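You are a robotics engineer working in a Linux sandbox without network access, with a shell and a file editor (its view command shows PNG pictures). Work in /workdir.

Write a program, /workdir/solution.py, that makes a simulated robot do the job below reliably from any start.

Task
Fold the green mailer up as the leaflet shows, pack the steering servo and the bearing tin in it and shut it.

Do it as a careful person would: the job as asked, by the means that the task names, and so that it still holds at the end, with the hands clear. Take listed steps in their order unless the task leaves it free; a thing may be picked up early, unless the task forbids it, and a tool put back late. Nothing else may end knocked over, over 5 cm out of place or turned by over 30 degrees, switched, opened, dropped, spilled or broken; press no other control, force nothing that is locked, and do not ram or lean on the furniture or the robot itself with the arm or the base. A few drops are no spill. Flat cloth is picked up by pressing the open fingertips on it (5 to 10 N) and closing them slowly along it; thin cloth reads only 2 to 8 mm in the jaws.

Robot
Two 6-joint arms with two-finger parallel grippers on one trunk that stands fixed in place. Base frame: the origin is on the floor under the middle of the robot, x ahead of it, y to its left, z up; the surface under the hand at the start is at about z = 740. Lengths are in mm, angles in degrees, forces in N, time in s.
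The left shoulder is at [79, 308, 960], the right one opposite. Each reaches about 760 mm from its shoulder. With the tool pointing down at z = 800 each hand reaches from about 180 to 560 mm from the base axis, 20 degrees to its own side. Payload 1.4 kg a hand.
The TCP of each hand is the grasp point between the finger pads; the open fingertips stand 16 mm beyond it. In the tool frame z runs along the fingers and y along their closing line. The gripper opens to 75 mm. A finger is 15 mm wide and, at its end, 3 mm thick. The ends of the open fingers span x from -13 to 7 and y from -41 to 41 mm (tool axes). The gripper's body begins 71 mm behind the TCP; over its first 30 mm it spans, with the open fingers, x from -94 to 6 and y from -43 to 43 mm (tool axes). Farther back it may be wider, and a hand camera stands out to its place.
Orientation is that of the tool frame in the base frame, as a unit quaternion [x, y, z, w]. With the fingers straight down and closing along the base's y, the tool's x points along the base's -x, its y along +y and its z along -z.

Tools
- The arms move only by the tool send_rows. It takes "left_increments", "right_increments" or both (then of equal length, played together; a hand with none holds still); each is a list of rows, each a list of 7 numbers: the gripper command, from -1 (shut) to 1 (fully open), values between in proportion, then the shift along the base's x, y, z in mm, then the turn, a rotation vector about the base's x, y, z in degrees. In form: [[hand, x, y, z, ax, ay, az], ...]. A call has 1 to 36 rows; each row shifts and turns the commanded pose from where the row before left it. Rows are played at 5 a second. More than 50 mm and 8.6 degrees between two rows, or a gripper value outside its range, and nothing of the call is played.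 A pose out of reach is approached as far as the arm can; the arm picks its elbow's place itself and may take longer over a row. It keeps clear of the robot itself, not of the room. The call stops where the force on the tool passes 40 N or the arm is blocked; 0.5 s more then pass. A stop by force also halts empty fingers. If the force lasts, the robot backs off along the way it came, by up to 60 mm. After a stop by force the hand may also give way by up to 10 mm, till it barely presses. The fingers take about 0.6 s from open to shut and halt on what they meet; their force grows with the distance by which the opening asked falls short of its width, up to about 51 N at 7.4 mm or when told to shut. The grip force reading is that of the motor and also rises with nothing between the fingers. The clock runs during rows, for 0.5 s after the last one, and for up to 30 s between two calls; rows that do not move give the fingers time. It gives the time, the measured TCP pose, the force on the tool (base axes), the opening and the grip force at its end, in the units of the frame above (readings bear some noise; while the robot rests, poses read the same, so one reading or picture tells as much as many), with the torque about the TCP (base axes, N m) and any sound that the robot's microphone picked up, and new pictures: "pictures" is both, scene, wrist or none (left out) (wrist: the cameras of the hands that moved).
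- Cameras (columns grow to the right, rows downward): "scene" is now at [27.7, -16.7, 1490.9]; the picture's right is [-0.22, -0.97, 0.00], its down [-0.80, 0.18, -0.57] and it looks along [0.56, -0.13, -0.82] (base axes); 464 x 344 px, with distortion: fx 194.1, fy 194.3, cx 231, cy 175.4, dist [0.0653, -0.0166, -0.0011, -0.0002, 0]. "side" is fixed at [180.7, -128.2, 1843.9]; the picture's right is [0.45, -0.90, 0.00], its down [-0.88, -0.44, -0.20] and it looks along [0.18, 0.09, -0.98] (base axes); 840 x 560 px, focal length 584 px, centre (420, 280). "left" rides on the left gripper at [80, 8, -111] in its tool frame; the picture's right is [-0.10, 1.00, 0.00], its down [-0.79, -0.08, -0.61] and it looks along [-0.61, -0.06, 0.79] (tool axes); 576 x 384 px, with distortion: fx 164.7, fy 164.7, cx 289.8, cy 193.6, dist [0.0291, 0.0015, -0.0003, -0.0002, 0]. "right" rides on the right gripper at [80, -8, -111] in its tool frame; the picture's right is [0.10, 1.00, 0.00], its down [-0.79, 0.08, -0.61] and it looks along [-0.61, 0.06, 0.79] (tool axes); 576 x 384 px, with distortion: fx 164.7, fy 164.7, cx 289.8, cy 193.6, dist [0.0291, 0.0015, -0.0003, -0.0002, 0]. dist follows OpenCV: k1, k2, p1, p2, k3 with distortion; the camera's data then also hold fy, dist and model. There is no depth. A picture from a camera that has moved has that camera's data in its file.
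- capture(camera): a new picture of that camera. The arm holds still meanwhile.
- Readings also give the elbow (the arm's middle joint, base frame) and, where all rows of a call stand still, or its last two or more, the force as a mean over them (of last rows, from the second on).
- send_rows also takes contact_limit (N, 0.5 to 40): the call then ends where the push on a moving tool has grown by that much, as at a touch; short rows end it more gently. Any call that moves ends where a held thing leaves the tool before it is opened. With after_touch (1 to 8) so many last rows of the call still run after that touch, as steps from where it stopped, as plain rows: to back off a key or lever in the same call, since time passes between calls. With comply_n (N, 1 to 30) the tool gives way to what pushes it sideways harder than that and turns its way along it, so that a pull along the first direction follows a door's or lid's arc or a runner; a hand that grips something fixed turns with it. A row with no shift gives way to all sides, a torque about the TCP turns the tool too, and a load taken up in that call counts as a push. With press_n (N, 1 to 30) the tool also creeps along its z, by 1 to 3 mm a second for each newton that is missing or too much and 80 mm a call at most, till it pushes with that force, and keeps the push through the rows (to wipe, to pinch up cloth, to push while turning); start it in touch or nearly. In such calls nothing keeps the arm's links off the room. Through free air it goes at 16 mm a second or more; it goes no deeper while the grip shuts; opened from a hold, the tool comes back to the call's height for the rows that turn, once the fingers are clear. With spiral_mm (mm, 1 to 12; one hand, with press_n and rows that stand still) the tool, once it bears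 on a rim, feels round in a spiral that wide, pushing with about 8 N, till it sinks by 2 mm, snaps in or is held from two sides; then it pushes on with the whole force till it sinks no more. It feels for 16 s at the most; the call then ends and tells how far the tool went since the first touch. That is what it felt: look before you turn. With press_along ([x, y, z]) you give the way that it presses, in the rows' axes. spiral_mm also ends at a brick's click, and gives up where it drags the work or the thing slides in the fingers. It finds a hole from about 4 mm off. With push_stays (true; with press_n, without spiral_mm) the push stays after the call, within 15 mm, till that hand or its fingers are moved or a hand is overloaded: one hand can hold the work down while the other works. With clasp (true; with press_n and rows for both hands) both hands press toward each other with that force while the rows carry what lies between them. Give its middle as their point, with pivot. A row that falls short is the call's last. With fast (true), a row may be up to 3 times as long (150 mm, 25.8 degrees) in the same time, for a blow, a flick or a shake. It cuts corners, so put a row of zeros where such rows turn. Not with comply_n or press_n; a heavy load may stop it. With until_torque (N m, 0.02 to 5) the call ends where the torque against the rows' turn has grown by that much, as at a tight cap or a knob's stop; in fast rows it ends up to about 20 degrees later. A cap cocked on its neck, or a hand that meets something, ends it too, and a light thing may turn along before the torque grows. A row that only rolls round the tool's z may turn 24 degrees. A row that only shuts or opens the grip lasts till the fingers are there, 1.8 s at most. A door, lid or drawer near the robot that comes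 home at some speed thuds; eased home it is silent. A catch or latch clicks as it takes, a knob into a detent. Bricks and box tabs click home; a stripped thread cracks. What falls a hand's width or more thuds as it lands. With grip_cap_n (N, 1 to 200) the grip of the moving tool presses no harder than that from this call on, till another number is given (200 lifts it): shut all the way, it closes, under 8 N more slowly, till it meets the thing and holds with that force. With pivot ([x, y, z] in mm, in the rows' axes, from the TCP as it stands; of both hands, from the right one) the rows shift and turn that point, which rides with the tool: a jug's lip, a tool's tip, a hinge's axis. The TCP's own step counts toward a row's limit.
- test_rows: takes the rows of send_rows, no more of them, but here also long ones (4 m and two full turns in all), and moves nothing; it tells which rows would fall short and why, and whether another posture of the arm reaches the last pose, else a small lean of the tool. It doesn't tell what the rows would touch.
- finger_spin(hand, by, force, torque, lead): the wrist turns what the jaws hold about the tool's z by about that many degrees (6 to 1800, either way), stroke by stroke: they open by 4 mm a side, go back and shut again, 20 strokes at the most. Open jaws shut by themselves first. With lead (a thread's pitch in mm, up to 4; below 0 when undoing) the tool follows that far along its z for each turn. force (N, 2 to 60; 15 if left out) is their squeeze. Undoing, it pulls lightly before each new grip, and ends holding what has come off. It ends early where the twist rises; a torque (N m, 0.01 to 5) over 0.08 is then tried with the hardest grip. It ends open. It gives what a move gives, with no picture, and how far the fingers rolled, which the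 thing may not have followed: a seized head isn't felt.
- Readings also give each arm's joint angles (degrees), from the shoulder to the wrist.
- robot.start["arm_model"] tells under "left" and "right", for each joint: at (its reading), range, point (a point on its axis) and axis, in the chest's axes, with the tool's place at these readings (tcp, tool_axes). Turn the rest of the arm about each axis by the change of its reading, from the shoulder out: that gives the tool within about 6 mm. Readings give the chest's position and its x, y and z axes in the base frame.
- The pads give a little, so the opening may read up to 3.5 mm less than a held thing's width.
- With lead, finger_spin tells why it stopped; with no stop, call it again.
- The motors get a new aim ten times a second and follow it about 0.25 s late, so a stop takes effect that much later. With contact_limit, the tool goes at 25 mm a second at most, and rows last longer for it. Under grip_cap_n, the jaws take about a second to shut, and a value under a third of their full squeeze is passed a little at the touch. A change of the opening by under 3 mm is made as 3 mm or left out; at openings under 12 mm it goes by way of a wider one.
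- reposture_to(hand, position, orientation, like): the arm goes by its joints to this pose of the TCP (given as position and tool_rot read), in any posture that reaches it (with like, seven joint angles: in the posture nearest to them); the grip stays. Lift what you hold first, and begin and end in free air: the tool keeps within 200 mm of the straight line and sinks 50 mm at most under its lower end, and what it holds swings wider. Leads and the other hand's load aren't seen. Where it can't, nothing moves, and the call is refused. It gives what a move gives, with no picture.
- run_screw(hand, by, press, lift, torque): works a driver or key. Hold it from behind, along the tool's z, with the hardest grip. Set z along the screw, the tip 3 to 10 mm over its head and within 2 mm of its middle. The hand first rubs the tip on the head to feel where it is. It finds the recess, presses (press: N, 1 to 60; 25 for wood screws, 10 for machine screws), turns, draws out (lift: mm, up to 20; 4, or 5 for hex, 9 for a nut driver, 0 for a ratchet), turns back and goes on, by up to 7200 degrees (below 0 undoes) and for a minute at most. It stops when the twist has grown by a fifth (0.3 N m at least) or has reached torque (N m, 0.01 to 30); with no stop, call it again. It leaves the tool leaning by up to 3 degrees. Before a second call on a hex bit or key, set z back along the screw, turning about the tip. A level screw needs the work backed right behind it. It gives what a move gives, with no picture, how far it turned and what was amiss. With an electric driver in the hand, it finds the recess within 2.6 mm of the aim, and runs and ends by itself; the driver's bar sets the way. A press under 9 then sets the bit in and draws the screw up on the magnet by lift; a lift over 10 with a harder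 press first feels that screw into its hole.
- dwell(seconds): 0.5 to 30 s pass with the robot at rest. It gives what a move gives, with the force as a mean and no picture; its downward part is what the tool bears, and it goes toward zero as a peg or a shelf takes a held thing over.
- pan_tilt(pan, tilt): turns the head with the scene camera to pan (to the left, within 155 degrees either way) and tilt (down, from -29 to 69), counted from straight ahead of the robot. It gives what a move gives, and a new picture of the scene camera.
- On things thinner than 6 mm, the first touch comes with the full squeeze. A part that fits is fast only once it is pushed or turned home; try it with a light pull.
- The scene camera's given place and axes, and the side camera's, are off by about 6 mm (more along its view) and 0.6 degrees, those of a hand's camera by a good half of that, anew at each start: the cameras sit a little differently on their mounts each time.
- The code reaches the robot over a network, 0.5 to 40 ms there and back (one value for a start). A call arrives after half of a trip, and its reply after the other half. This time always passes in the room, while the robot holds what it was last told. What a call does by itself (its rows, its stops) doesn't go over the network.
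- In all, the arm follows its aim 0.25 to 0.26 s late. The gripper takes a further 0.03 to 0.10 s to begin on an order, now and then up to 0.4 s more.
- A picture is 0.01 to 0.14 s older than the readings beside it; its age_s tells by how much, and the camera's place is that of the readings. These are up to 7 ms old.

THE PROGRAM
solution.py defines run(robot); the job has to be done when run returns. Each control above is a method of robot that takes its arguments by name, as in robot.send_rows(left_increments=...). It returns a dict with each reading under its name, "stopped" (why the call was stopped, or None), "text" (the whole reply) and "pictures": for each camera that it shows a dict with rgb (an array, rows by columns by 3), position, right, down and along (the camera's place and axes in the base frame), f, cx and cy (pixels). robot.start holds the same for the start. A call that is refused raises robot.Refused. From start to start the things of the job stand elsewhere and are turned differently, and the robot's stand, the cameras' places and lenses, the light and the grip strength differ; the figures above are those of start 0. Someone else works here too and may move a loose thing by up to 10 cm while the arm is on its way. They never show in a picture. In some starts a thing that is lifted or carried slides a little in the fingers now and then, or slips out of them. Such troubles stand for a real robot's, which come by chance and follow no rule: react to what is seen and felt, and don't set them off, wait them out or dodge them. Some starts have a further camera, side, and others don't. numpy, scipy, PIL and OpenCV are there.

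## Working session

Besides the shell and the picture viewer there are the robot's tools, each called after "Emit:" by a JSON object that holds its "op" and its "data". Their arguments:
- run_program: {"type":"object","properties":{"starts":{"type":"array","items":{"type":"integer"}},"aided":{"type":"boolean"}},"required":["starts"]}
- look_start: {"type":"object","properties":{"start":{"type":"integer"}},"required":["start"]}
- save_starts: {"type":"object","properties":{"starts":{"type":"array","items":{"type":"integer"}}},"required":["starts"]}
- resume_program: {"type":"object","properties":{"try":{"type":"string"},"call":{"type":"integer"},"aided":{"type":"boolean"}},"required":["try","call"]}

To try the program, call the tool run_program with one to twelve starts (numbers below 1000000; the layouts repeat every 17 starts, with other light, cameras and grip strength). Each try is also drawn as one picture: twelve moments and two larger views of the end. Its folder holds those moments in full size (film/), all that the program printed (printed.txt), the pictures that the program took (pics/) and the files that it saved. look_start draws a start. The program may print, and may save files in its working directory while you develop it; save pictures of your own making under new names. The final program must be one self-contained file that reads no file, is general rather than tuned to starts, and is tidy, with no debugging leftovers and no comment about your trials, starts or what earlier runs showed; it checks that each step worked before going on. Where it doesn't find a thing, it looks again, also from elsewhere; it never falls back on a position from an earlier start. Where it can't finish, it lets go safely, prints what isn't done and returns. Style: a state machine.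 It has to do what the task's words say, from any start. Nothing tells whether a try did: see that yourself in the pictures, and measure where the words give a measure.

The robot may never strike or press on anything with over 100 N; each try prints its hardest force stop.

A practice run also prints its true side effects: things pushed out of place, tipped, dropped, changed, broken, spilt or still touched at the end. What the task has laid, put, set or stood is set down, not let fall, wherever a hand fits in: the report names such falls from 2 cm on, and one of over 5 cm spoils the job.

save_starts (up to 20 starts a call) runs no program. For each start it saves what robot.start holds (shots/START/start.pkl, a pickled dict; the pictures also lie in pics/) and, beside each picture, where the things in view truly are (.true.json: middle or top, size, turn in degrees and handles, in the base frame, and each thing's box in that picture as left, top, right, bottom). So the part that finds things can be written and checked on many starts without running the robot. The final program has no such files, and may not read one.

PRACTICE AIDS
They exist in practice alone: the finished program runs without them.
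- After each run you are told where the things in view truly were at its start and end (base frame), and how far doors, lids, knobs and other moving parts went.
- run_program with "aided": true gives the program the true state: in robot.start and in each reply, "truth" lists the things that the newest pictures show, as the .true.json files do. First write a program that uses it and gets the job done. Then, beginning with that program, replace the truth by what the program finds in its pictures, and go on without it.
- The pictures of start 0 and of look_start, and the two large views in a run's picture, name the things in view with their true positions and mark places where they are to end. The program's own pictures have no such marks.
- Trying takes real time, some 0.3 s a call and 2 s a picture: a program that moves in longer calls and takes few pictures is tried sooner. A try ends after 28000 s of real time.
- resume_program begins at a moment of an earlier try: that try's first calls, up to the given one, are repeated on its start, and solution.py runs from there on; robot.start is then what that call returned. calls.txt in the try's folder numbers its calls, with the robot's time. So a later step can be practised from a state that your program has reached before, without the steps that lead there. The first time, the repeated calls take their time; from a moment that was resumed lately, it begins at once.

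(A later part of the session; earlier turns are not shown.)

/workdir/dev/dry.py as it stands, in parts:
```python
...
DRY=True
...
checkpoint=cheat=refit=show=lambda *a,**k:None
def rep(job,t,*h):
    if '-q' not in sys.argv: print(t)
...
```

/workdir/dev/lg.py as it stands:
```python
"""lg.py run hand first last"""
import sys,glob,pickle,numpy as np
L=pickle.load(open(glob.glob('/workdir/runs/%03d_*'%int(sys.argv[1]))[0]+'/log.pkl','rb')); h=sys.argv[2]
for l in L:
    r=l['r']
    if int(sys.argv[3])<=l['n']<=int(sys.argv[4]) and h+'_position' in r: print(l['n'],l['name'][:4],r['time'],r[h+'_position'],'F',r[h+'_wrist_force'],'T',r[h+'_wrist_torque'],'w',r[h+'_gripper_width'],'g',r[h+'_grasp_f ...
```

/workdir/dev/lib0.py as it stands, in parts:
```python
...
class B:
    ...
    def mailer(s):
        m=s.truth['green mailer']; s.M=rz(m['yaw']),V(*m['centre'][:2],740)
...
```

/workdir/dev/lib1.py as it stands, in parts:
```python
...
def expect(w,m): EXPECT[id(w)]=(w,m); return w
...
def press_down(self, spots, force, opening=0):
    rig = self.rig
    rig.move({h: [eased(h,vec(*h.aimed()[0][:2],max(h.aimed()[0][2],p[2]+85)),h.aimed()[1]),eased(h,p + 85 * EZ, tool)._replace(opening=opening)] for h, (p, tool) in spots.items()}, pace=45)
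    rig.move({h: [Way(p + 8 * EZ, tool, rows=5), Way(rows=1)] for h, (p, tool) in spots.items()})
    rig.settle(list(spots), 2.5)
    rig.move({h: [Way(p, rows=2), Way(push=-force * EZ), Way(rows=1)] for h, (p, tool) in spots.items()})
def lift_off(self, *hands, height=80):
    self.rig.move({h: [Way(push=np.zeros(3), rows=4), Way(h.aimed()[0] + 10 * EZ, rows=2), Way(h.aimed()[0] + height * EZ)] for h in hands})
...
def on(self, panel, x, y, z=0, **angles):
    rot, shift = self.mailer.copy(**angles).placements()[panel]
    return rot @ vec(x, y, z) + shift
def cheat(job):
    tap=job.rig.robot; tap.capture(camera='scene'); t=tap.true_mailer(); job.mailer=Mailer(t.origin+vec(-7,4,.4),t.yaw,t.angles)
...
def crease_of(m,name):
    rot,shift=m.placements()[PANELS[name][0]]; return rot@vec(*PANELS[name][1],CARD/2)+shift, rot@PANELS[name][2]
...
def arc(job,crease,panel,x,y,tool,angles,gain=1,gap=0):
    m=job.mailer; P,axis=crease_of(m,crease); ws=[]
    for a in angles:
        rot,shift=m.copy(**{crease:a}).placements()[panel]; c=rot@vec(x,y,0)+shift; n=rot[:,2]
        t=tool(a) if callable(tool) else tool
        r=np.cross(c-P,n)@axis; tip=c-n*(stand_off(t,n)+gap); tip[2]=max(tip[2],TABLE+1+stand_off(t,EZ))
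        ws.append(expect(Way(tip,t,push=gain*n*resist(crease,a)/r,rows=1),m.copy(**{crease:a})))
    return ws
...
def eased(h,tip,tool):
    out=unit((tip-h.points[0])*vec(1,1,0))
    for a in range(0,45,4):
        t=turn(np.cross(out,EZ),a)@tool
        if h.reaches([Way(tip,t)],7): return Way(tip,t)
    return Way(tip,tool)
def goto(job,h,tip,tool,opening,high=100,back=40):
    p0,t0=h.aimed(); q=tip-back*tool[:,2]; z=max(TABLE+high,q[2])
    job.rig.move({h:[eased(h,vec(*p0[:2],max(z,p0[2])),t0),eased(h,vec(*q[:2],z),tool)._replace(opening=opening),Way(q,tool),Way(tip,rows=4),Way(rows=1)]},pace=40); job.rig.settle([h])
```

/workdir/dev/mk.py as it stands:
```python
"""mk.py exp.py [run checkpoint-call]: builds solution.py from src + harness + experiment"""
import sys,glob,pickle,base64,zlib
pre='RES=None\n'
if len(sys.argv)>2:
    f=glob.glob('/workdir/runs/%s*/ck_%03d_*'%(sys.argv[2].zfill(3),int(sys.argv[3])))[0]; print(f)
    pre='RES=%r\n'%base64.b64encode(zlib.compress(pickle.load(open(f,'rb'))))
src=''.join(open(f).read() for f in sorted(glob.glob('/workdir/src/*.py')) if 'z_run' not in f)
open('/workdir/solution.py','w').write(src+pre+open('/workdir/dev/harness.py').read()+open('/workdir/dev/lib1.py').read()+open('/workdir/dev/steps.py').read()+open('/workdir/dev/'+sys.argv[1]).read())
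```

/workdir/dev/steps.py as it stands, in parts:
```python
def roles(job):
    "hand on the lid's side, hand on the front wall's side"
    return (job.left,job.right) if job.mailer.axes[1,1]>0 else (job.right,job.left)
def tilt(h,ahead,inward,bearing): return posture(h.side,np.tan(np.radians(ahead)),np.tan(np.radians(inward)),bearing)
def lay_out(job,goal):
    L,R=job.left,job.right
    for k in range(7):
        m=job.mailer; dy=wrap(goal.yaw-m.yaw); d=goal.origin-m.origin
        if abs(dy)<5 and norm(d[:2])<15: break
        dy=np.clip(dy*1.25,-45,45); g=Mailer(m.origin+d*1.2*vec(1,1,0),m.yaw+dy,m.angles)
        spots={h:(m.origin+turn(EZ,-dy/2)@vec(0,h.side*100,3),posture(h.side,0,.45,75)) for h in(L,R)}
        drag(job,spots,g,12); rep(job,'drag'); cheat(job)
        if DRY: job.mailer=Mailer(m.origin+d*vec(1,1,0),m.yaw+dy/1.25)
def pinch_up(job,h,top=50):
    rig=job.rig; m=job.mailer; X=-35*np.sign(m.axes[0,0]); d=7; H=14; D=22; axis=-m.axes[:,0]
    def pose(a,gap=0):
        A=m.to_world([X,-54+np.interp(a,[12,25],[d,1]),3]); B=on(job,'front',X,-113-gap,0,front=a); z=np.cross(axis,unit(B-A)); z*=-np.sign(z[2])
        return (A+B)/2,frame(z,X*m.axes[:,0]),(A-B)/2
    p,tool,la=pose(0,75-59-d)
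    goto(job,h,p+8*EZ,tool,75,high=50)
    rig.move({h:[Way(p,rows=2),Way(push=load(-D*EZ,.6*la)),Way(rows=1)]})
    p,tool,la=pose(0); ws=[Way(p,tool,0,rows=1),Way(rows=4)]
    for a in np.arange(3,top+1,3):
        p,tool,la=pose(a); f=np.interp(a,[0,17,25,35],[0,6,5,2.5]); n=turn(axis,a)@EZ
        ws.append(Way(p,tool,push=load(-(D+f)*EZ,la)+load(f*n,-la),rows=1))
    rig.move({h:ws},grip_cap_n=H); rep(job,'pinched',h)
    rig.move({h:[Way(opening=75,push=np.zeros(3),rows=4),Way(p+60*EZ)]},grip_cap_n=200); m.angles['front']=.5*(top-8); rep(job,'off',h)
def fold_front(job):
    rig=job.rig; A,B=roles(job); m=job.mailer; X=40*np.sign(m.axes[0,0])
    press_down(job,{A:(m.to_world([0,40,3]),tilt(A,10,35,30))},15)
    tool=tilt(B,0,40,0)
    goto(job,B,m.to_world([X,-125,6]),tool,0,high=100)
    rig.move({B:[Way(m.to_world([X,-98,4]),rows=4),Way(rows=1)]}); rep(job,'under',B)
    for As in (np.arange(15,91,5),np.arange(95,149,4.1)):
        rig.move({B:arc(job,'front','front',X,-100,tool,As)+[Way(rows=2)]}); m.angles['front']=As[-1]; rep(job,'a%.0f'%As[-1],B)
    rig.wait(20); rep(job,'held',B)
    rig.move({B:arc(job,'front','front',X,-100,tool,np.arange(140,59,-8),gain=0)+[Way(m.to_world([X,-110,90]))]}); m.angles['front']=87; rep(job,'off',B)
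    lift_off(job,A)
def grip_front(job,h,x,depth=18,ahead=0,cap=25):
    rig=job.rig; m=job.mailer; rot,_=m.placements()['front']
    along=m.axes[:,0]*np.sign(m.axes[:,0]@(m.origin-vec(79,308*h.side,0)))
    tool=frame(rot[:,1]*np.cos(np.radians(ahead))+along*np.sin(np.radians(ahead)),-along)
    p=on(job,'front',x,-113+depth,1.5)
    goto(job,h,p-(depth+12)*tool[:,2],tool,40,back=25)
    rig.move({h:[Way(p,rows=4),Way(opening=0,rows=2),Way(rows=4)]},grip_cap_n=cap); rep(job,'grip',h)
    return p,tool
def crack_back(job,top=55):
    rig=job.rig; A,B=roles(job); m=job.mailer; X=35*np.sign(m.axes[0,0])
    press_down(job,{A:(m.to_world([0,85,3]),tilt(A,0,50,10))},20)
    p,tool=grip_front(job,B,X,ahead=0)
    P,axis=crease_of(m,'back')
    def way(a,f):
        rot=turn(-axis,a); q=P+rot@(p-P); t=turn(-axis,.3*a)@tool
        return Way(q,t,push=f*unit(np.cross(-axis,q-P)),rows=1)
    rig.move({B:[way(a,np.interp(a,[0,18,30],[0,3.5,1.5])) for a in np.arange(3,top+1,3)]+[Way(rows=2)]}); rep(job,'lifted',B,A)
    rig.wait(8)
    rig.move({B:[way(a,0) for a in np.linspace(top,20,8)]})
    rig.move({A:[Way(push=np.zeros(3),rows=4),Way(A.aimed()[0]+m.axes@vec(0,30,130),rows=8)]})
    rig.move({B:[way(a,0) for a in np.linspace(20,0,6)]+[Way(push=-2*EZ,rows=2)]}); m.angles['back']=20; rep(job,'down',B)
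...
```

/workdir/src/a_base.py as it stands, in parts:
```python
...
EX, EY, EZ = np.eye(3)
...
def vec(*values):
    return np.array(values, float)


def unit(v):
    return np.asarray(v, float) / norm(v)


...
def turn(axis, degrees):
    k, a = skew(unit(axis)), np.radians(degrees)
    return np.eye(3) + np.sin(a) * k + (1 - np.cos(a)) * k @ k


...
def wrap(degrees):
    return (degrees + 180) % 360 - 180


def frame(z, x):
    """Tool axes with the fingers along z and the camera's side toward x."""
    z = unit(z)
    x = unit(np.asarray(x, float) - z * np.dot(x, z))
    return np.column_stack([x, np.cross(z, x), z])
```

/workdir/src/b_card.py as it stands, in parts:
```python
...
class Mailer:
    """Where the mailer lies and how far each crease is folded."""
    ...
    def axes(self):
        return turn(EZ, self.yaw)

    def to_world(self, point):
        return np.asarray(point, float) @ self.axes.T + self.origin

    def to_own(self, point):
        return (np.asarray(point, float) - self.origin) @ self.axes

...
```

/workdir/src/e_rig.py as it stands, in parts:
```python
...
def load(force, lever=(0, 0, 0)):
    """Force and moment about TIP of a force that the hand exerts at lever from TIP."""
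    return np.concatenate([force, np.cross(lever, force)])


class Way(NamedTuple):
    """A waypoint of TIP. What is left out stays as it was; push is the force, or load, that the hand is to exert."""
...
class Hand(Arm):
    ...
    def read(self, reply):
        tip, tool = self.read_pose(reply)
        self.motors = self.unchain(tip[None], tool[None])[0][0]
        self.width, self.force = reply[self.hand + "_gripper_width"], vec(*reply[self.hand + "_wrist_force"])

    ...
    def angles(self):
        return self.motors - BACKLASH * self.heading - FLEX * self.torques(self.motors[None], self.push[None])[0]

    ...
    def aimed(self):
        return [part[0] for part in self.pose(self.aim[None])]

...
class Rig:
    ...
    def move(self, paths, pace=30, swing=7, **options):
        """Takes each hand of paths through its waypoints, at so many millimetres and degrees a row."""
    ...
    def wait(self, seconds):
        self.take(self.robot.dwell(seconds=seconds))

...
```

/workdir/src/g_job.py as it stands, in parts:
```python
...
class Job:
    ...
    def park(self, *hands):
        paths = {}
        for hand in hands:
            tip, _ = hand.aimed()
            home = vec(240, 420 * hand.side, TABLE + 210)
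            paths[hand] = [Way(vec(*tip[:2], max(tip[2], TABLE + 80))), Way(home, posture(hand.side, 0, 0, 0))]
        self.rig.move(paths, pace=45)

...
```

Emit:
{"op": "resume_program", "data": {"try": "028_start15", "call": 103, "aided": true}}

```text
start 15: the program ran to its end; ended at 244 s after 50 calls; force stops 0; side effects: none; picture: runs/030_start15/film.png
truly, at the start (base frame, mm): green mailer middle [364.0, -44.0, 741.0], turned -73.0 degrees; steering servo middle [481.0, 223.0, 750.0], turned -75.0 degrees; green mailer inside top [367.0, -43.0, 743.0], turned -73.0 degrees; bearing tin middle [467.0, -410.0, 748.0], turned -74.0 degrees; green mailer left outer wall middle [328.0, 71.0, 741.0], turned to -0.0 degrees (shut 90.0, open 0.0); green mailer left wall top middle [318.0, 102.0, 741.0], turned to 0.0 degrees (shut 90.0, open 0.0); green mailer left inner wall middle [308.0, 133.0, 741.0], turned to 0.0 degrees (shut 90.0, open 0.0); green mailer left back ear middle [409.0, 86.0, 741.0], turned to 0.0 degrees (shut 90.0, open 0.0); green mailer left front ear middle [252.0, 37.0, 741.0], turned to -0.0 degrees (shut 90.0, open 0.0); green mailer back wall middle [443.0, -19.0, 741.0], turned to -0.0 degrees (shut 90.0, open 0.0); green mailer front wall middle [284.0, -69.0, 741.0], turned to 0.0 degrees (shut 90.0, open 0.0); green mailer left lid wing middle [492.0, 102.0, 741.0], turned to 0.0 degrees (shut 90.0, open 0.0); green mailer lid middle [521.0, 5.0, 741.0], turned to -0.0 degrees (shut 90.0, open 0.0); green mailer right outer wall middle [400.0, -159.0, 741.0], turned to -0.0 degrees (shut 90.0, open 0.0); green mailer right back ear middle [475.0, -126.0, 741.0], turned to 0.0 degrees (shut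 90.0, open 0.0); green mailer right front ear middle [318.0, -175.0, 741.0], turned to -0.0 degrees (shut 90.0, open 0.0)
truly, at the end (base frame, mm): green mailer middle [360.0, 11.0, 742.0], turned -6.0 degrees; steering servo middle [436.0, 293.0, 750.0], turned 165.0 degrees; green mailer inside top [360.0, 15.0, 743.0], turned -6.0 degrees; bearing tin middle [467.0, -410.0, 748.0], turned -74.0 degrees; green mailer front wall middle [351.0, -71.0, 742.0], turned to 0.1 degrees (shut 90.0, open 0.0); green mailer left front ear middle [241.0, -58.0, 742.0], turned to 1.1 degrees (shut 90.0, open 0.0); green mailer left outer wall middle [240.0, 24.0, 742.0], turned to 0.5 degrees (shut 90.0, open 0.0); green mailer left wall top middle [207.0, 28.0, 742.0], turned to -0.0 degrees (shut 90.0, open 0.0); green mailer right front ear middle [461.0, -82.0, 742.0], turned to 0.6 degrees (shut 90.0, open 0.0); green mailer left inner wall middle [175.0, 31.0, 742.0], turned to -0.0 degrees (shut 90.0, open 0.0); green mailer back wall middle [369.0, 94.0, 742.0], turned to -0.1 degrees (shut 90.0, open 0.0); green mailer right outer wall middle [480.0, -2.0, 742.0], turned to 0.1 degrees (shut 90.0, open 0.0); green mailer left back ear middle [258.0, 105.0, 742.0], turned to 0.3 degrees (shut 90.0, open 0.0); green mailer right wall top middle [512.0, -5.0, 742.0], turned to -0.1 degrees (shut 90.0, open 0.0); green mailer right back ear middle [479.0, 81.0, 742.0], turned to 0.8 degrees (shut 90.0, open 0.0); green mailer right inner wall middle [544.0, -9.0, 742.0], turned to -0.0 degrees (shut 90.0, open 0.0)
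truly, parts that move: green mailer left outer wall turns from 90 (shut) to 0 (open) degrees: -0 at the start, -0 to 0.5 on the way, 0.5 at the end; green mailer left wall top turns from 90 (shut) to 0 (open) degrees: 0 at the start, 0 to 0 on the way, -0 at the end; green mailer left inner wall turns from 90 (shut) to 0 (open) degrees: 0 at the start, 0 to 0 on the way, -0 at the end; green mailer left back ear turns from 90 (shut) to 0 (open) degrees: 0 at the start, 0 to 0.3 on the way, 0.3 at the end; green mailer left front ear turns from 90 (shut) to 0 (open) degrees: -0 at the start, -0 to 1.3 on the way, 1.1 at the end; green mailer back wall turns from 90 (shut) to 0 (open) degrees: -0 at the start, -0.1 to -0 on the way, -0.1 at the end; green mailer front wall turns from 90 (shut) to 0 (open) degrees: 0 at the start, 0 to 2.5 on the way, 0.1 at the end; green mailer left lid wing turns from 90 (shut) to 0 (open) degrees: 0 at the start, 0 to 0.2 on the way, 0.2 at the end
9 20 ['w67.4', 'w67.4 F19', '8:w64.6 g6', '11:w61.9 g8', '14:w61.4 g15', '17:w61.4 g14', '20:w61.3 g16', '25:w53.6 g16', '30:w46.7 g17']
122   L(-35,-85,2) e(-0,-6,0) r(-2,-0,-0) F(-0,-1,18) w47 | Lfrontear=1 front=1 Rbackear=1 M(358,0,742) -6 t0
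9 10 ['w64.3', 'w64.3 F9', '8:w61.1 g6', '11:w53.0 g4', '14:w45.0 g6']
134   L(-32,-87,2) e(3,-8,0) r(-1,-1,0) F(2,-4,8) w45 | Lfrontear=1 front=2 Rbackear=1 M(360,4,741) -6 t0
-1 15 ['w57.3', 'w57.3 F15', '8:w57.3 g6', '11:w57.3 g7', '14:w55.4 g16', '17:w55.4 g16', '20:w55.4 g17', '25:w55.2 g23', '30:w55.2 g28']
151   L(-35,-85,1) e(-0,-1,0) r(-1,-0,-0) F(2,-3,13) w55 | Lfrontear=1 front=2 Rbackear=1 M(359,8,742) -6 t0
```

```bash
cd /workdir; cat > dev/x15.py <<'E'
def experiment(job):
    rig=job.rig; cheat(job); h,B=roles(job); job.park(B); m=job.mailer; X=-35; axis=-m.axes[:,0]; tap=rig.robot
    def pose(a,d,gap=0,drop=3):
        A=m.to_world([X,-54+d,drop]); B=on(job,'front',X,-113-gap,0,front=a); z=np.cross(axis,unit(B-A)); z*=-np.sign(z[2])
        return (A+B)/2,frame(z,X*m.axes[:,0]),(A-B)/2
    T=[(3,15,2),(1.5,15,2),(0,15,2),(-1.5,15,2),(-3,15,2),(1,15,4),(-1,15,4),(1,15,0),(5,15,2),(0,15,2)]
    for i,(d,D,drop) in enumerate(T):
      try:
        p,tool,la=pose(0,d,6,drop); w=59+d+6
        goto(job,h,p+8*EZ,tool,w,high=20,back=10)
        rig.move({h:[Way(p,rows=2),Way(push=load(-7*EZ,.3*la)),Way(rows=1)]}); out=[]
        p,tool,la=pose(0,d,0,drop)
        rig.move({h:[Way(p,tool,w-12,rows=4),Way(rows=3)]},grip_cap_n=5); out.append('w%.1f'%h.width)
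        rig.move({h:[Way(push=load(-D*EZ,.8*la)),Way(rows=1)]}); out.append('F%.0f'%(h.force[2]))
        for H in (10,14,20,28):
            rig.move({h:[Way(opening=45,rows=1),Way(rows=5)]},grip_cap_n=H)
            if not DRY: r=tap.log[-1]['r']; out.append('%d:w%.1f g%.0f'%(H,h.width,r[h.hand+'_grasp_force']))
            if h.width<52: break
        if i>=len(T)-2 and h.width>54:
            print(out)
            for As in(np.arange(3,25,3),np.arange(27,56,3)):
                ws=[]
                for a in As:
                    p,tool,la=pose(a,-1.5,0,2); f=np.interp(a,[0,17,25,35],[0,6,5,2.5]); n=turn(axis,a)@EZ
                    ws.append(Way(p,tool,push=load(-(D+f)*EZ,la)+load(f*n,-la),rows=1))
                rig.move({h:ws}); rep(job,'lift',h)
            rig.move({h:[Way(push=np.zeros(3),rows=4),Way(opening=70,rows=2),Way(p+40*EZ)]},grip_cap_n=200); rep(job,'off',h); checkpoint(job,'cracked'); return
      except Trouble as e: print(e)
      print(d,D,drop,*out)
      rig.move({h:[Way(push=np.zeros(3),rows=4),Way(opening=h.width+4,rows=2),Way(p+20*EZ)]},grip_cap_n=200); cheat(job); m=job.mailer
E
python3 dev/mk.py x15.py 28 103 2>&1 | tail -1;  python3 dev/dry.py -q | grep -v '^[-0-9]'
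```

```text
/workdir/runs/028_start15/ck_103_poseA.pkl
```

Emit:
{"op": "resume_program", "data": {"try": "028_start15", "call": 103, "aided": true}}

```text
start 15: the program ran to its end; ended at 362 s after 132 calls; force stops 0; side effects: none; picture: runs/031_start15/film.png
truly, at the start (base frame, mm): green mailer middle [364.0, -44.0, 741.0], turned -73.0 degrees; steering servo middle [481.0, 223.0, 750.0], turned -75.0 degrees; green mailer inside top [367.0, -43.0, 743.0], turned -73.0 degrees; bearing tin middle [467.0, -410.0, 748.0], turned -74.0 degrees; green mailer left outer wall middle [328.0, 71.0, 741.0], turned to -0.0 degrees (shut 90.0, open 0.0); green mailer left wall top middle [318.0, 102.0, 741.0], turned to 0.0 degrees (shut 90.0, open 0.0); green mailer left inner wall middle [308.0, 133.0, 741.0], turned to 0.0 degrees (shut 90.0, open 0.0); green mailer left back ear middle [409.0, 86.0, 741.0], turned to 0.0 degrees (shut 90.0, open 0.0); green mailer left front ear middle [252.0, 37.0, 741.0], turned to -0.0 degrees (shut 90.0, open 0.0); green mailer back wall middle [443.0, -19.0, 741.0], turned to -0.0 degrees (shut 90.0, open 0.0); green mailer front wall middle [284.0, -69.0, 741.0], turned to 0.0 degrees (shut 90.0, open 0.0); green mailer left lid wing middle [492.0, 102.0, 741.0], turned to 0.0 degrees (shut 90.0, open 0.0); green mailer lid middle [521.0, 5.0, 741.0], turned to -0.0 degrees (shut 90.0, open 0.0); green mailer right outer wall middle [400.0, -159.0, 741.0], turned to -0.0 degrees (shut 90.0, open 0.0); green mailer right back ear middle [475.0, -126.0, 741.0], turned to 0.0 degrees (shut 90.0, open 0.0); green mailer right front ear middle [318.0, -175.0, 741.0], turned to -0.0 degrees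 (shut 90.0, open 0.0)
truly, at the end (base frame, mm): green mailer middle [359.0, 33.0, 742.0], turned -9.0 degrees; steering servo middle [440.0, 305.0, 750.0], turned 171.0 degrees; green mailer inside top [360.0, 37.0, 743.0], turned -9.0 degrees; bearing tin middle [467.0, -410.0, 748.0], turned -74.0 degrees; green mailer front wall middle [346.0, -50.0, 744.0], turned to 4.5 degrees (shut 90.0, open 0.0); green mailer left front ear middle [236.0, -31.0, 744.0], turned to 1.1 degrees (shut 90.0, open 0.0); green mailer left outer wall middle [240.0, 51.0, 742.0], turned to 0.4 degrees (shut 90.0, open 0.0); green mailer left wall top middle [207.0, 57.0, 742.0], turned to -0.2 degrees (shut 90.0, open 0.0); green mailer right front ear middle [456.0, -66.0, 744.0], turned to 0.8 degrees (shut 90.0, open 0.0); green mailer back wall middle [372.0, 115.0, 742.0], turned to -0.4 degrees (shut 90.0, open 0.0); green mailer left inner wall middle [176.0, 62.0, 742.0], turned to -0.1 degrees (shut 90.0, open 0.0); green mailer left back ear middle [262.0, 131.0, 742.0], turned to 0.4 degrees (shut 90.0, open 0.0); green mailer right outer wall middle [478.0, 14.0, 742.0], turned to 0.1 degrees (shut 90.0, open 0.0); green mailer right wall top middle [510.0, 9.0, 742.0], turned to -0.1 degrees (shut 90.0, open 0.0); green mailer right back ear middle [481.0, 96.0, 742.0], turned to 0.7 degrees (shut 90.0, open 0.0); green mailer lid middle [385.0, 196.0, 742.0], turned to -0.1 degrees (shut 90.0, open 0.0)
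truly, parts that move: green mailer left outer wall turns from 90 (shut) to 0 (open) degrees: -0 at the start, -0 to 0.5 on the way, 0.4 at the end; green mailer left wall top turns from 90 (shut) to 0 (open) degrees: 0 at the start, -0.2 to 0 on the way, -0.2 at the end; green mailer left inner wall turns from 90 (shut) to 0 (open) degrees: 0 at the start, -0.1 to 0 on the way, -0.1 at the end; green mailer left back ear turns from 90 (shut) to 0 (open) degrees: 0 at the start, 0 to 0.5 on the way, 0.4 at the end; green mailer left front ear turns from 90 (shut) to 0 (open) degrees: -0 at the start, -0 to 1.3 on the way, 1.1 at the end; green mailer back wall turns from 90 (shut) to 0 (open) degrees: -0 at the start, -0.5 to -0 on the way, -0.4 at the end; green mailer front wall turns from 90 (shut) to 0 (open) degrees: 0 at the start, 0 to 4.5 on the way, 4.5 at the end; green mailer left lid wing turns from 90 (shut) to 0 (open) degrees: 0 at the start, 0 to 0.2 on the way, 0.2 at the end
3 15 2 w61.0 F16 10:w60.8 g6 14:w55.4 g15 20:w55.4 g17 28:w55.2 g28
1.5 15 2 w60.6 F14 10:w54.7 g6 14:w54.4 g15 20:w53.6 g16 28:w46.1 g7
0 15 2 w59.5 F13 10:w56.6 g7 14:w53.4 g9 20:w52.3 g15 28:w46.2 g8
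-1.5 15 2 w55.7 F14 10:w55.4 g12 14:w55.4 g12 20:w55.2 g22 28:w47.7 g12
-3 15 2 w57.4 F15 10:w54.6 g7 14:w54.2 g15 20:w54.1 g16 28:w46.9 g8
1 15 4 w53.8 F15 10:w51.0 g8
-1 15 4 w51.5 F14 10:w49.3 g10
1 15 0 w56.0 F14 10:w44.6 g3
5 15 2 w62.1 F14 10:w56.6 g9 14:w56.6 g8 20:w53.9 g17 28:w46.1 g3
['w59.7', 'F15', '10:w57.0 g7', '14:w55.7 g10', '20:w55.5 g17', '28:w55.2 g27']
231 lift  L(-33,-81,12) e(2,1,-1) r(-1,-0,-0) F(1,-2,12) w45 | Lfrontear=1 front=2 Rfrontear=1 M(360,31,742) -9 t1
233 lift  L(-34,-72,24) e(1,0,-2) r(-1,-1,-0) F(1,-1,15) w44 | Lfrontear=1 front=2 Rfrontear=1 M(360,31,743) -9 t1
235 off  L(-35,-73,71) e(-0,-1,5) r(-2,1,0) F(-0,0,-1) w70 | Lfrontear=1 front=4 Rfrontear=1 M(359,33,742) -9 t0
```

```bash
cd /workdir
python3 - <<'E'
p='/workdir/dev/steps.py'; s=open(p).read()
a=s.index("def pinch_up("); b=s.index("def fold_front(")
s=s[:a]+'''def pinch_up(job,h,top=40,d=5,H=15,D=22,P=5):
    rig=job.rig; m=job.mailer; X=-35*np.sign(m.axes[0,0]); axis=-m.axes[:,0]
    def pose(a,gap=0):
        A=m.to_world([X,-54+np.interp(a,[12,25],[d,2]),2.5]); B=on(job,'front',X,-113-gap,0,front=a); z=np.cross(axis,unit(B-A)); z*=-np.sign(z[2])
        return (A+B)/2,frame(z,X*m.axes[:,0]),(A-B)/2
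    p,tool,la=pose(0,6); w=59+d+6
    goto(job,h,p+8*EZ,tool,w,high=40,back=20)
    rig.move({h:[Way(p,rows=2),Way(push=load(-7*EZ,.3*la)),Way(rows=1)]})
    p,tool,la=pose(0)
    rig.move({h:[Way(p,tool,w-12,rows=4),Way(rows=2),Way(push=load(-D*EZ,.8*la)+load(P*m.axes[:,1]),rows=4)]},grip_cap_n=5); w0=h.width
    ws=[Way(opening=45,rows=1),Way(rows=3)]
    for a in np.arange(2,top+1,4):
        p,tool,la=pose(a); f=np.interp(a,[0,17,25,35],[0,6,5,2.5]); n=turn(axis,a)@EZ
        ws.append(Way(p,tool,push=load(-(D+f)*EZ,la)+load(f*n+P*m.axes[:,1],-la),rows=1))
    rig.move({h:ws},grip_cap_n=H); rep(job,'pinched from %.1f'%w0,h)
    rig.move({h:[Way(opening=72,push=np.zeros(3),rows=4),Way(p+60*EZ)]},grip_cap_n=200); m.angles['front']=.5*(top-8); rep(job,'off',h)
'''+s[b:s.index("def crack_back(")]+'''def crack_back(job,top=72):
    rig=job.rig; A,B=roles(job); m=job.mailer; sg=np.sign(m.axes[0,0])
    tool=tilt(A,0,68,0); rig.move({A:[eased(A,m.to_world([0,150,170]),tilt(A,0,40,0)),Way(m.to_world([0,310,110]),tool),Way(m.to_world([0,300,65]))]},pace=40)
    p,t0=grip_front(job,B,30*sg,depth=20); P,axis=crease_of(m,'front')
    def way(a): rot=turn(axis,-a); return Way(P+rot@(p-P),rot@t0,push=-1.5*EZ,rows=1)
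    rig.move({B:[way(a) for a in np.arange(4,41,4)]+[Way(rows=2)]}); rep(job,'tilted',B)
    rig.move({A:[Way(m.to_world([0,208,65])),Way(rows=1)]},pace=15); rep(job,'under',A)
    rig.move({B:[way(a) for a in np.arange(36,25,-4)]+[Way(opening=30,push=np.zeros(3),rows=3)]},grip_cap_n=200); rep(job,'rest',B)
    q,t=B.aimed(); hold=m.to_world([25*sg,22,3]); th=tilt(B,5,15,0)
    rig.move({B:[Way(q-35*t[:,2]),Way(m.to_world([25*sg,-60,105]),opening=0),Way(hold+90*EZ,th),Way(hold+35*EZ),Way(hold,rows=7),Way(push=-15*EZ),Way(rows=1)]}); m.angles['back']=22; rep(job,'pressed',B,A)
    tl=lambda a: tilt(A,0,np.interp(a,[25,70],[68,55]),0)
    rig.move({A:arc(job,'back','tuck',0,232,tl,np.arange(27,top+1,3))+[Way(rows=2)]}); rep(job,'raised',A)
    rig.wait(10)
    rig.move({A:arc(job,'back','tuck',0,232,tl,np.arange(top-5,26,-5),gain=0)+[Way(m.to_world([0,290,100]))]}); m.angles['back']=38; rep(job,'off',A)
    lift_off(job,B,height=100); job.park(B)
def turn_box(job,h,goal,x):
    rig=job.rig; m=job.mailer
    p,t=grip_front(job,h,x,ahead=8); own=m.to_own(p); n=int(max(abs(wrap(goal.yaw-m.yaw))/4,norm(goal.origin-m.origin)/12))+2
    ws=[]
    for s in np.linspace(0,1,n)[1:]:
        k=Mailer(m.origin+s*(goal.origin-m.origin)*vec(1,1,0),m.yaw+s*wrap(goal.yaw-m.yaw),m.angles); ws.append(expect(Way(k.to_world(own),k.axes@m.axes.T@t,rows=1),k))
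    rig.move({h:ws+[Way(rows=2)]}); job.mailer=k; rep(job,'turned',h)
    q,t=h.aimed(); rig.move({h:[Way(opening=25,rows=3),Way(q-45*t[:,2])]},grip_cap_n=200)
def fold_back(job,A,B,top=146):
    rig=job.rig; m=job.mailer; a0=m.angles['back']; X=-A.side*108
    press_down(job,{B:(m.to_world([-B.side*142,0,3]),tilt(B,10,45,0))},15)
    tool=tilt(A,0,62,0); W='wing'+'LR'[A.side<0]
    ws=arc(job,'back',W,X,178,tool,[a0-10],gain=0,gap=4)
    rig.move({A:[Way(vec(330,300*A.side,880),tool,0),Way(ws[0].tip+vec(0,60*A.side,15)),Way(ws[0].tip,rows=4)]}); rep(job,'under',A)
    for As in (np.arange(a0-6,91,4),np.linspace(94,top,14)):
        rig.move({A:arc(job,'back',W,X,178,tool,As)+[Way(rows=2)]}); m.angles['back']=As[-1]; rep(job,'a%.0f'%As[-1],A)
    rig.wait(20); rep(job,'held',A)
    ws=arc(job,'back',W,X,178,tool,np.arange(top-6,69,-6),gain=0)
    rig.move({A:ws+[Way(ws[-1].tip+vec(0,70*A.side,10))]}); m.angles['back']=85; rep(job,'off',A)
    lift_off(job,B)
'''
open(p,'w').write(s)
E
cat > dev/x16.py <<'E'
def experiment(job):
    cheat(job); A,B=roles(job); job.park(B)
    for k in range(3):
        pinch_up(job,A); cheat(job)
        if job.mailer.angles['front']>6: break
    fold_front(job); cheat(job); checkpoint(job,'front')
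    crack_back(job); cheat(job); checkpoint(job,'back')
    job.rig.move({A:[Way(job.mailer.to_world([0,280,200]))]})
    turn_box(job,A,Mailer([355,0,740],-90),-45*A.side); cheat(job); checkpoint(job,'square')
    fold_back(job,A,B); cheat(job); checkpoint(job,'walls')
E
python3 dev/mk.py x16.py 28 103 2>&1 | tail -1;  python3 dev/dry.py -q
```

```text
/workdir/runs/028_start15/ck_103_poseA.pkl
TROUBLE the left hand can't reach [382. 308. 850.] [('experiment', 893), ('crack_back', 854)]
```

```bash
cd /workdir; python3 - <<'E'
p='/workdir/dev/steps.py'; s=open(p).read()
s=s.replace("def lay_out(",'''def stick(h,lean,azimuth,roll=0):
    way=turn(EZ,h.side*azimuth)@vec(0,-h.side,0); z=way*np.sin(np.radians(lean))-EZ*np.cos(np.radians(lean))
    return turn(z,h.side*roll)@frame(z,np.cross(way,EZ)*h.side)
def lay_out(''')
s=s.replace("tool=tilt(A,0,68,0); rig.move({A:[eased(A,m.to_world([0,150,170]),tilt(A,0,40,0)),Way(m.to_world([0,310,110]),tool),Way(m.to_world([0,300,65]))]},pace=40)","tool=stick(A,65,30); rig.move({A:[eased(A,m.to_world([0,150,150]),tilt(A,0,40,0)),Way(m.to_world([-30*sg,290,110]),tool),Way(m.to_world([-30*sg,285,65]))]},pace=40)")
s=s.replace("Way(m.to_world([0,208,65]))","Way(m.to_world([10*sg,210,65]))").replace("tl=lambda a: tilt(A,0,np.interp(a,[25,70],[68,55]),0)","tl=lambda a: stick(A,np.interp(a,[25,70],[65,55]),np.interp(a,[25,70],[30,15]))").replace("'tuck',0,232","'tuck',10*sg,232").replace("Way(m.to_world([0,290,100]))","Way(m.to_world([-30*sg,280,100]))")
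s=s.replace("tool=tilt(A,0,62,0); W","tool=stick(A,62,12); W")
open(p,'w').write(s)
E
python3 dev/mk.py x16.py 28 103 2>&1 | tail -1;  python3 dev/dry.py -q
```

```text
/workdir/runs/028_start15/ck_103_poseA.pkl
   crack_back:857 n13 L.body 22@11
   crack_back:866 n18 L.tuck 0@0
   crack_back:868 n12 L.body 22@11; L.tuck 0@4
   turn_box>grip_front>goto:803 n18 L.body 20@16
   turn_box>grip_front:853 n10 L.body 11@1
   turn_box:876 n24 L.body 1@4
   fold_back:883 n30 L.wingL 3@29
   fold_back:885 n17 L.wingL 6@12
   fold_back:885 n16 L.body 8@13; L.wingL 5@2
   fold_back:888 n15 L.body 22@0; L.wingL 5@6
```

```bash
cd /workdir; sed -i 's/-90),-45\*A.side)/-90),22*A.side)/' dev/x16.py; sed -i 's/m.to_world(\[-30\*sg,2/m.to_world([-15*sg,2/g; s/tool=stick(A,62,12); W/tool=stick(A,64,5,30); W/' dev/steps.py; python3 dev/mk.py x16.py 28 103 2>&1 | tail -1;  python3 dev/dry.py -q; sed -i 's/stick(A,64,5,30)/stick(A,64,5,-30)/' dev/steps.py; python3 dev/mk.py x16.py 28 103 2>&1 | tail -1;  python3 dev/dry.py -q
```

```text
/workdir/runs/028_start15/ck_103_poseA.pkl
   crack_back:866 n18 L.tuck 0@0
   crack_back:868 n12 L.tuck 0@4
   fold_back:883 n26 L.J4 5@12; L.wingL 6@25
   fold_back:885 n17 L.wingL 6@10
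   fold_back:885 n16 L.wingL 6@1
   fold_back:888 n15 L.wingL 6@11
/workdir/runs/028_start15/ck_103_poseA.pkl
   crack_back:866 n18 L.tuck 0@0
   crack_back:868 n12 L.tuck 0@4
   fold_back:883 n33 L.table 4@32
   fold_back:885 n17 L.wingL 5@14
   fold_back:885 n16 L.wingL 5@0
   fold_back:888 n15 L.wingL 5@9
```

```bash
cd /workdir; sed -i 's/stick(A,64,5,-30)/stick(A,62,5,-22)/' dev/steps.py; python3 dev/mk.py x16.py 28 103 2>&1 | tail -1;  python3 dev/dry.py -q
```

```text
/workdir/runs/028_start15/ck_103_poseA.pkl
   crack_back:866 n18 L.tuck 0@0
   crack_back:868 n12 L.tuck 0@4
   fold_back:883 n31 L.wingL 6@30
   fold_back:885 n17 L.wingL 5@14
   fold_back:885 n16 L.wingL 5@0
   fold_back:888 n15 L.wingL 5@9
```

Emit:
{"op": "resume_program", "data": {"try": "028_start15", "call": 103, "aided": true}}

```text
start 15: the program ran to its end; ended at 265 s after 59 calls; force stops 0; side effects: none; picture: runs/032_start15/film.png
truly, at the start (base frame, mm): green mailer middle [364.0, -44.0, 741.0], turned -73.0 degrees; steering servo middle [481.0, 223.0, 750.0], turned -75.0 degrees; green mailer inside top [367.0, -43.0, 743.0], turned -73.0 degrees; bearing tin middle [467.0, -410.0, 748.0], turned -74.0 degrees; green mailer left outer wall middle [328.0, 71.0, 741.0], turned to -0.0 degrees (shut 90.0, open 0.0); green mailer left wall top middle [318.0, 102.0, 741.0], turned to 0.0 degrees (shut 90.0, open 0.0); green mailer left inner wall middle [308.0, 133.0, 741.0], turned to 0.0 degrees (shut 90.0, open 0.0); green mailer left back ear middle [409.0, 86.0, 741.0], turned to 0.0 degrees (shut 90.0, open 0.0); green mailer left front ear middle [252.0, 37.0, 741.0], turned to -0.0 degrees (shut 90.0, open 0.0); green mailer back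 wall middle [443.0, -19.0, 741.0], turned to -0.0 degrees (shut 90.0, open 0.0); green mailer front wall middle [284.0, -69.0, 741.0], turned to 0.0 degrees (shut 90.0, open 0.0); green mailer left lid wing middle [492.0, 102.0, 741.0], turned to 0.0 degrees (shut 90.0, open 0.0); green mailer lid middle [521.0, 5.0, 741.0], turned to -0.0 degrees (shut 90.0, open 0.0); green mailer right outer wall middle [400.0, -159.0, 741.0], turned to -0.0 degrees (shut 90.0, open 0.0); green mailer right back ear middle [475.0, -126.0, 741.0], turned to 0.0 degrees (shut 90.0, open 0.0); green mailer right front ear middle [318.0, -175.0, 741.0], turned to -0.0 degrees (shut 90.0, open 0.0)
truly, at the end (base frame, mm): green mailer middle [356.0, -1.0, 742.0], turned -6.0 degrees; steering servo middle [431.0, 281.0, 750.0], turned -171.0 degrees; green mailer inside top [356.0, 3.0, 743.0], turned -6.0 degrees; bearing tin middle [467.0, -410.0, 748.0], turned -74.0 degrees; green mailer tuck flap middle [380.0, 242.0, 742.0], turned to -0.0 degrees (shut 90.0, open 0.0); green mailer lid middle [372.0, 164.0, 742.0], turned to 0.0 degrees (shut 90.0, open 0.0); green mailer left lid wing middle [272.0, 174.0, 742.0], turned to 0.2 degrees (shut 90.0, open 0.0); green mailer right lid wing middle [473.0, 155.0, 742.0], turned to 0.6 degrees (shut 90.0, open 0.0); green mailer back wall middle [364.0, 83.0, 741.0], turned to 0.0 degrees (shut 90.0, open 0.0); green mailer left back ear middle [253.0, 92.0, 742.0], turned to 0.3 degrees (shut 90.0, open 0.0); green mailer right back ear middle [475.0, 70.0, 742.0], turned to 0.8 degrees (shut 90.0, open 0.0); green mailer left outer wall middle [236.0, 11.0, 742.0], turned to 0.0 degrees (shut 90.0, open 0.0); green mailer right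 outer wall middle [476.0, -13.0, 742.0], turned to 0.5 degrees (shut 90.0, open 0.0); blue phase lead middle [704.0, 367.0, 750.0]; green mailer left wall top middle [203.0, 15.0, 742.0], turned to 0.0 degrees (shut 90.0, open 0.0); green mailer right wall top middle [508.0, -16.0, 742.0], turned to -0.0 degrees (shut 90.0, open 0.0)
truly, parts that move: green mailer left outer wall turns from 90 (shut) to 0 (open) degrees: -0 at the start, -0 to 0.4 on the way, 0 at the end; green mailer left wall top turns from 90 (shut) to 0 (open) degrees: 0 at the start, 0 to 0 on the way, 0 at the end; green mailer left inner wall turns from 90 (shut) to 0 (open) degrees: 0 at the start, 0 to 0 on the way, -0 at the end; green mailer left back ear turns from 90 (shut) to 0 (open) degrees: 0 at the start, 0 to 0.3 on the way, 0.3 at the end; green mailer left front ear turns from 90 (shut) to 0 (open) degrees: -0 at the start, -14.8 to 1.3 on the way, -0.6 at the end; green mailer back wall turns from 90 (shut) to 0 (open) degrees: -0 at the start, -0 to 0.1 on the way, 0 at the end; green mailer front wall turns from 90 (shut) to 0 (open) degrees: 0 at the start, 0 to 142 on the way, 67.9 at the end; green mailer left lid wing turns from 90 (shut) to 0 (open) degrees: 0 at the start, 0 to 0.2 on the way, 0.2 at the end
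,-2,3) r(-0,0,-1) F(-3,-7,8) w0 | Lfrontear=-9 front=140 Rbackear=1 Rfrontear=-9 M(357,-2,741) -6 t0
131 held  R(41,-17,29) e(2,-1,2) r(-1,0,-0) F(-3,-6,8) w0 | Lfrontear=-15 front=142 Rbackear=1 Rfrontear=-15 M(358,-2,741) -6 t0
133 off  R(46,-107,92) e(6,3,2) r(1,-2,-0) F(-0,0,-1) w0 | front=85 Rbackear=1 M(358,-2,741) -6 t0
144 grip  R(32,-57,40) e(2,1,-0) r(-0,-1,0) F(1,0,4) w3 | front=85 Rbackear=1 M(358,-4,741) -6 t0
146 tilted  R(30,-83,28) e(0,-1,-1) r(-0,-0,-0) F(0,-1,4) w3 | front=49 Rbackear=1 M(356,-6,745) -6 t4
148 under  L(7,209,65) e(-3,-1,-0) r(0,0,-0) F(2,2,-3) w0 | front=49 Rbackear=1 M(356,-5,745) -6 t4
150 rest  R(29,-76,32) e(-1,-0,-2) r(-0,0,-0) F(-1,0,-2) w29 | front=65 Rbackear=1 M(356,0,742) -6 t0
153 pressed  R(22,26,2) e(-2,4,-1) r(0,-0,0) F(1,2,16) w0 L(7,209,65) e(-3,-1,-0) r(0,0,-0) F(1,2,-3) w0 | front=68 Rbackear=1 M(356,-1,741) -6 t0
155 raised  L(12,113,171) e(2,-2,2) r(-0,-1,-0) F(-1,0,-2) w0 | front=68 Rbackear=1 M(356,-1,741) -6 t0
158 off  L(-6,288,100) e(9,8,0) r(1,-1,1) F(-2,-2,2) w0 | front=68 Rbackear=1 M(356,-1,741) -6 t0
Traceback (most recent call last):
  File "solution.py", line 733, in run
    experiment(job)
    ~~~~~~~~~~^^^^^
  File "solution.py", line 898, in experiment
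    turn_box(job,A,Mailer([355,0,740],-90),22*A.side); cheat(job); checkpoint(job,'square')
    ~~~~~~~~^^^^^^^^^^^^^^^^^^^^^^^^^^^^^^^^^^^^^^^^^
  File "solution.py", line 872, in turn_box
    p,t=grip_front(job,h,x,ahead=8); own=m.to_own(p); n=int(max(abs(wrap(goal.yaw-m.yaw))/4,norm(goal.origin-m.origin)/12))+2
        ~~~~~~~~~~^^^^^^^^^^^^^^^^^
  File "solution.py", line 852, in grip_front
    goto(job,h,p-(depth+12)*tool[:,2],tool,40,back=25)
    ~~~~^^^^^^^^^^^^^^^^^^^^^^^^^^^^^^^^^^^^^^^^^^^^^^
  File "solution.py", line 803, in goto
    job.rig.move({h:[eased(h,vec(*p0[:2],max(z,p0[2])),t0),eased(h,vec(*q[:2],z),tool)._replace(opening=opening),Way(q,tool),Way(tip,rows=4),Way(rows=1)]},pace=40); job.rig.settle([h])
    ~~~~~~~~~~~~^^^^^^^^^^^^^^^^^^^^^^^^^^^^^^^^^^^^^^^^^^^^^^^^^^^^^^^^^^^^^^^^^^^^^^^^^^^^^^^^^^^^^^^^^^^^^^^^^^^^^^^^^^^^^^^^^^^^^^^^^^^^^^^^^^^^^^^^^^^^^^^^^^^
  File "solution.py", line 559, in move
    traces = {hand: hand.trace(ways, pace, swing) for hand, ways in paths.items()}
                    ~~~~~~~~~~^^^^^^^^^^^^^^^^^^^
  File "solution.py", line 510, in trace
    raise Trouble(f"the {self.hand} hand can't reach {tips[room.argmin()].round()}")
<run_path>.Trouble: the left hand can't reach [354. -88. 837.]
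```

```bash
cd /workdir; head -9 runs/032_start15/printed.txt | cut -c1-170; python3 dev/lg.py 28 right 144 153 | cut -c1-150; python3 dev/lg.py 32 right 143 149 | cut -c1-150
```

```text
112 pinched from 65.6  L(-36,-73,18) e(-1,4,-2) r(-1,0,-0) F(-1,-3,19) w48 | Lfrontear=1 front=13 Rbackear=1 M(357,-2,742) -6 t0
114 off  L(-29,-83,88) e(6,-6,8) r(-3,-1,-1) F(0,0,-0) w72 | Lfrontear=1 front=13 Rbackear=1 M(357,-1,742) -6 t0
125 under  R(39,-111,1) e(-1,-13,-3) r(-2,0,-1) F(-5,-7,3) w0 | Lfrontear=1 front=6 Rbackear=1 M(357,-2,741) -6 t0
127 a90  R(40,-65,46) e(0,-7,-2) r(-2,0,-1) F(-2,-7,1) w0 | Lfrontear=1 front=79 Rbackear=1 M(357,-2,741) -6 t0
129 a148  R(41,-18,30) e(1,-2,3) r(-0,0,-1) F(-3,-7,8) w0 | Lfrontear=-9 front=140 Rbackear=1 Rfrontear=-9 M(357,-2,741) -6 t0
131 held  R(41,-17,29) e(2,-1,2) r(-1,0,-0) F(-3,-6,8) w0 | Lfrontear=-15 front=142 Rbackear=1 Rfrontear=-15 M(358,-2,741) -6 t0
133 off  R(46,-107,92) e(6,3,2) r(1,-2,-0) F(-0,0,-1) w0 | front=85 Rbackear=1 M(358,-2,741) -6 t0
144 grip  R(32,-57,40) e(2,1,-0) r(-0,-1,0) F(1,0,4) w3 | front=85 Rbackear=1 M(358,-4,741) -6 t0
146 tilted  R(30,-83,28) e(0,-1,-1) r(-0,-0,-0) F(0,-1,4) w3 | front=49 Rbackear=1 M(356,-6,745) -6 t4
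144 send 222.7 [380.2, -54.9, 830.3] F [3.0, 1.8, -0.4] T [-0.03, -0.09, 0.05] w 40.0 g 0.0 {} 
145 send 223.6 [382.8, -56.2, 829.9] F [4.3, 3.6, -0.5] T [0.0, 0.1, -0.04] w 40.0 g 0.1 {} 
146 send 228.1 [386.1, -45.5, 802.0] F [1.1, -0.6, 3.6] T [0.0, 0.16, 0.2] w 2.9 g 23.5 {} 
148 send 233.2 [404.6, 59.3, 874.8] F [-0.8, -2.9, 3.1] T [0.49, -0.82, 0.5] w 12.0 g 26.6 {} 
151 dwel 241.8 [406.1, 50.7, 869.3] F [-2.0, -4.3, 0.4] T [0.28, -0.57, 0.45] w 10.9 g 21.5 {} 
152 send 244.5 [387.0, 10.3, 861.2] F [-0.1, 0.3, -0.4] T [0.02, 0.01, -0.02] w 0.0 g 43.7 {} stopped in row 5 (right hand): the held thing left
143 send 228.9 [378.1, -44.2, 799.2] F [1.1, 0.2, 4.3] T [-0.04, 0.13, 0.09] w 2.9 g 24.3 {} 
145 send 231.9 [372.0, -93.0, 783.7] F [0.4, -0.7, 3.7] T [-0.1, 0.07, -0.06] w 2.9 g 23.8 {} 
147 send 233.9 [372.0, -92.9, 783.7] F [-0.4, -0.9, 3.5] T [-0.09, 0.11, -0.06] w 2.9 g 23.7 {} 
149 send 235.7 [373.4, -77.7, 792.3] F [-1.1, 0.3, -1.9] T [0.05, -0.1, 0.01] w 29.4 g 0.2 {} 
```

```bash
cd /workdir; python3 dev/sheet.py 28 right,left 147-150 0 0 576 384 0.9 3 .6
```

```text
(no output)
```

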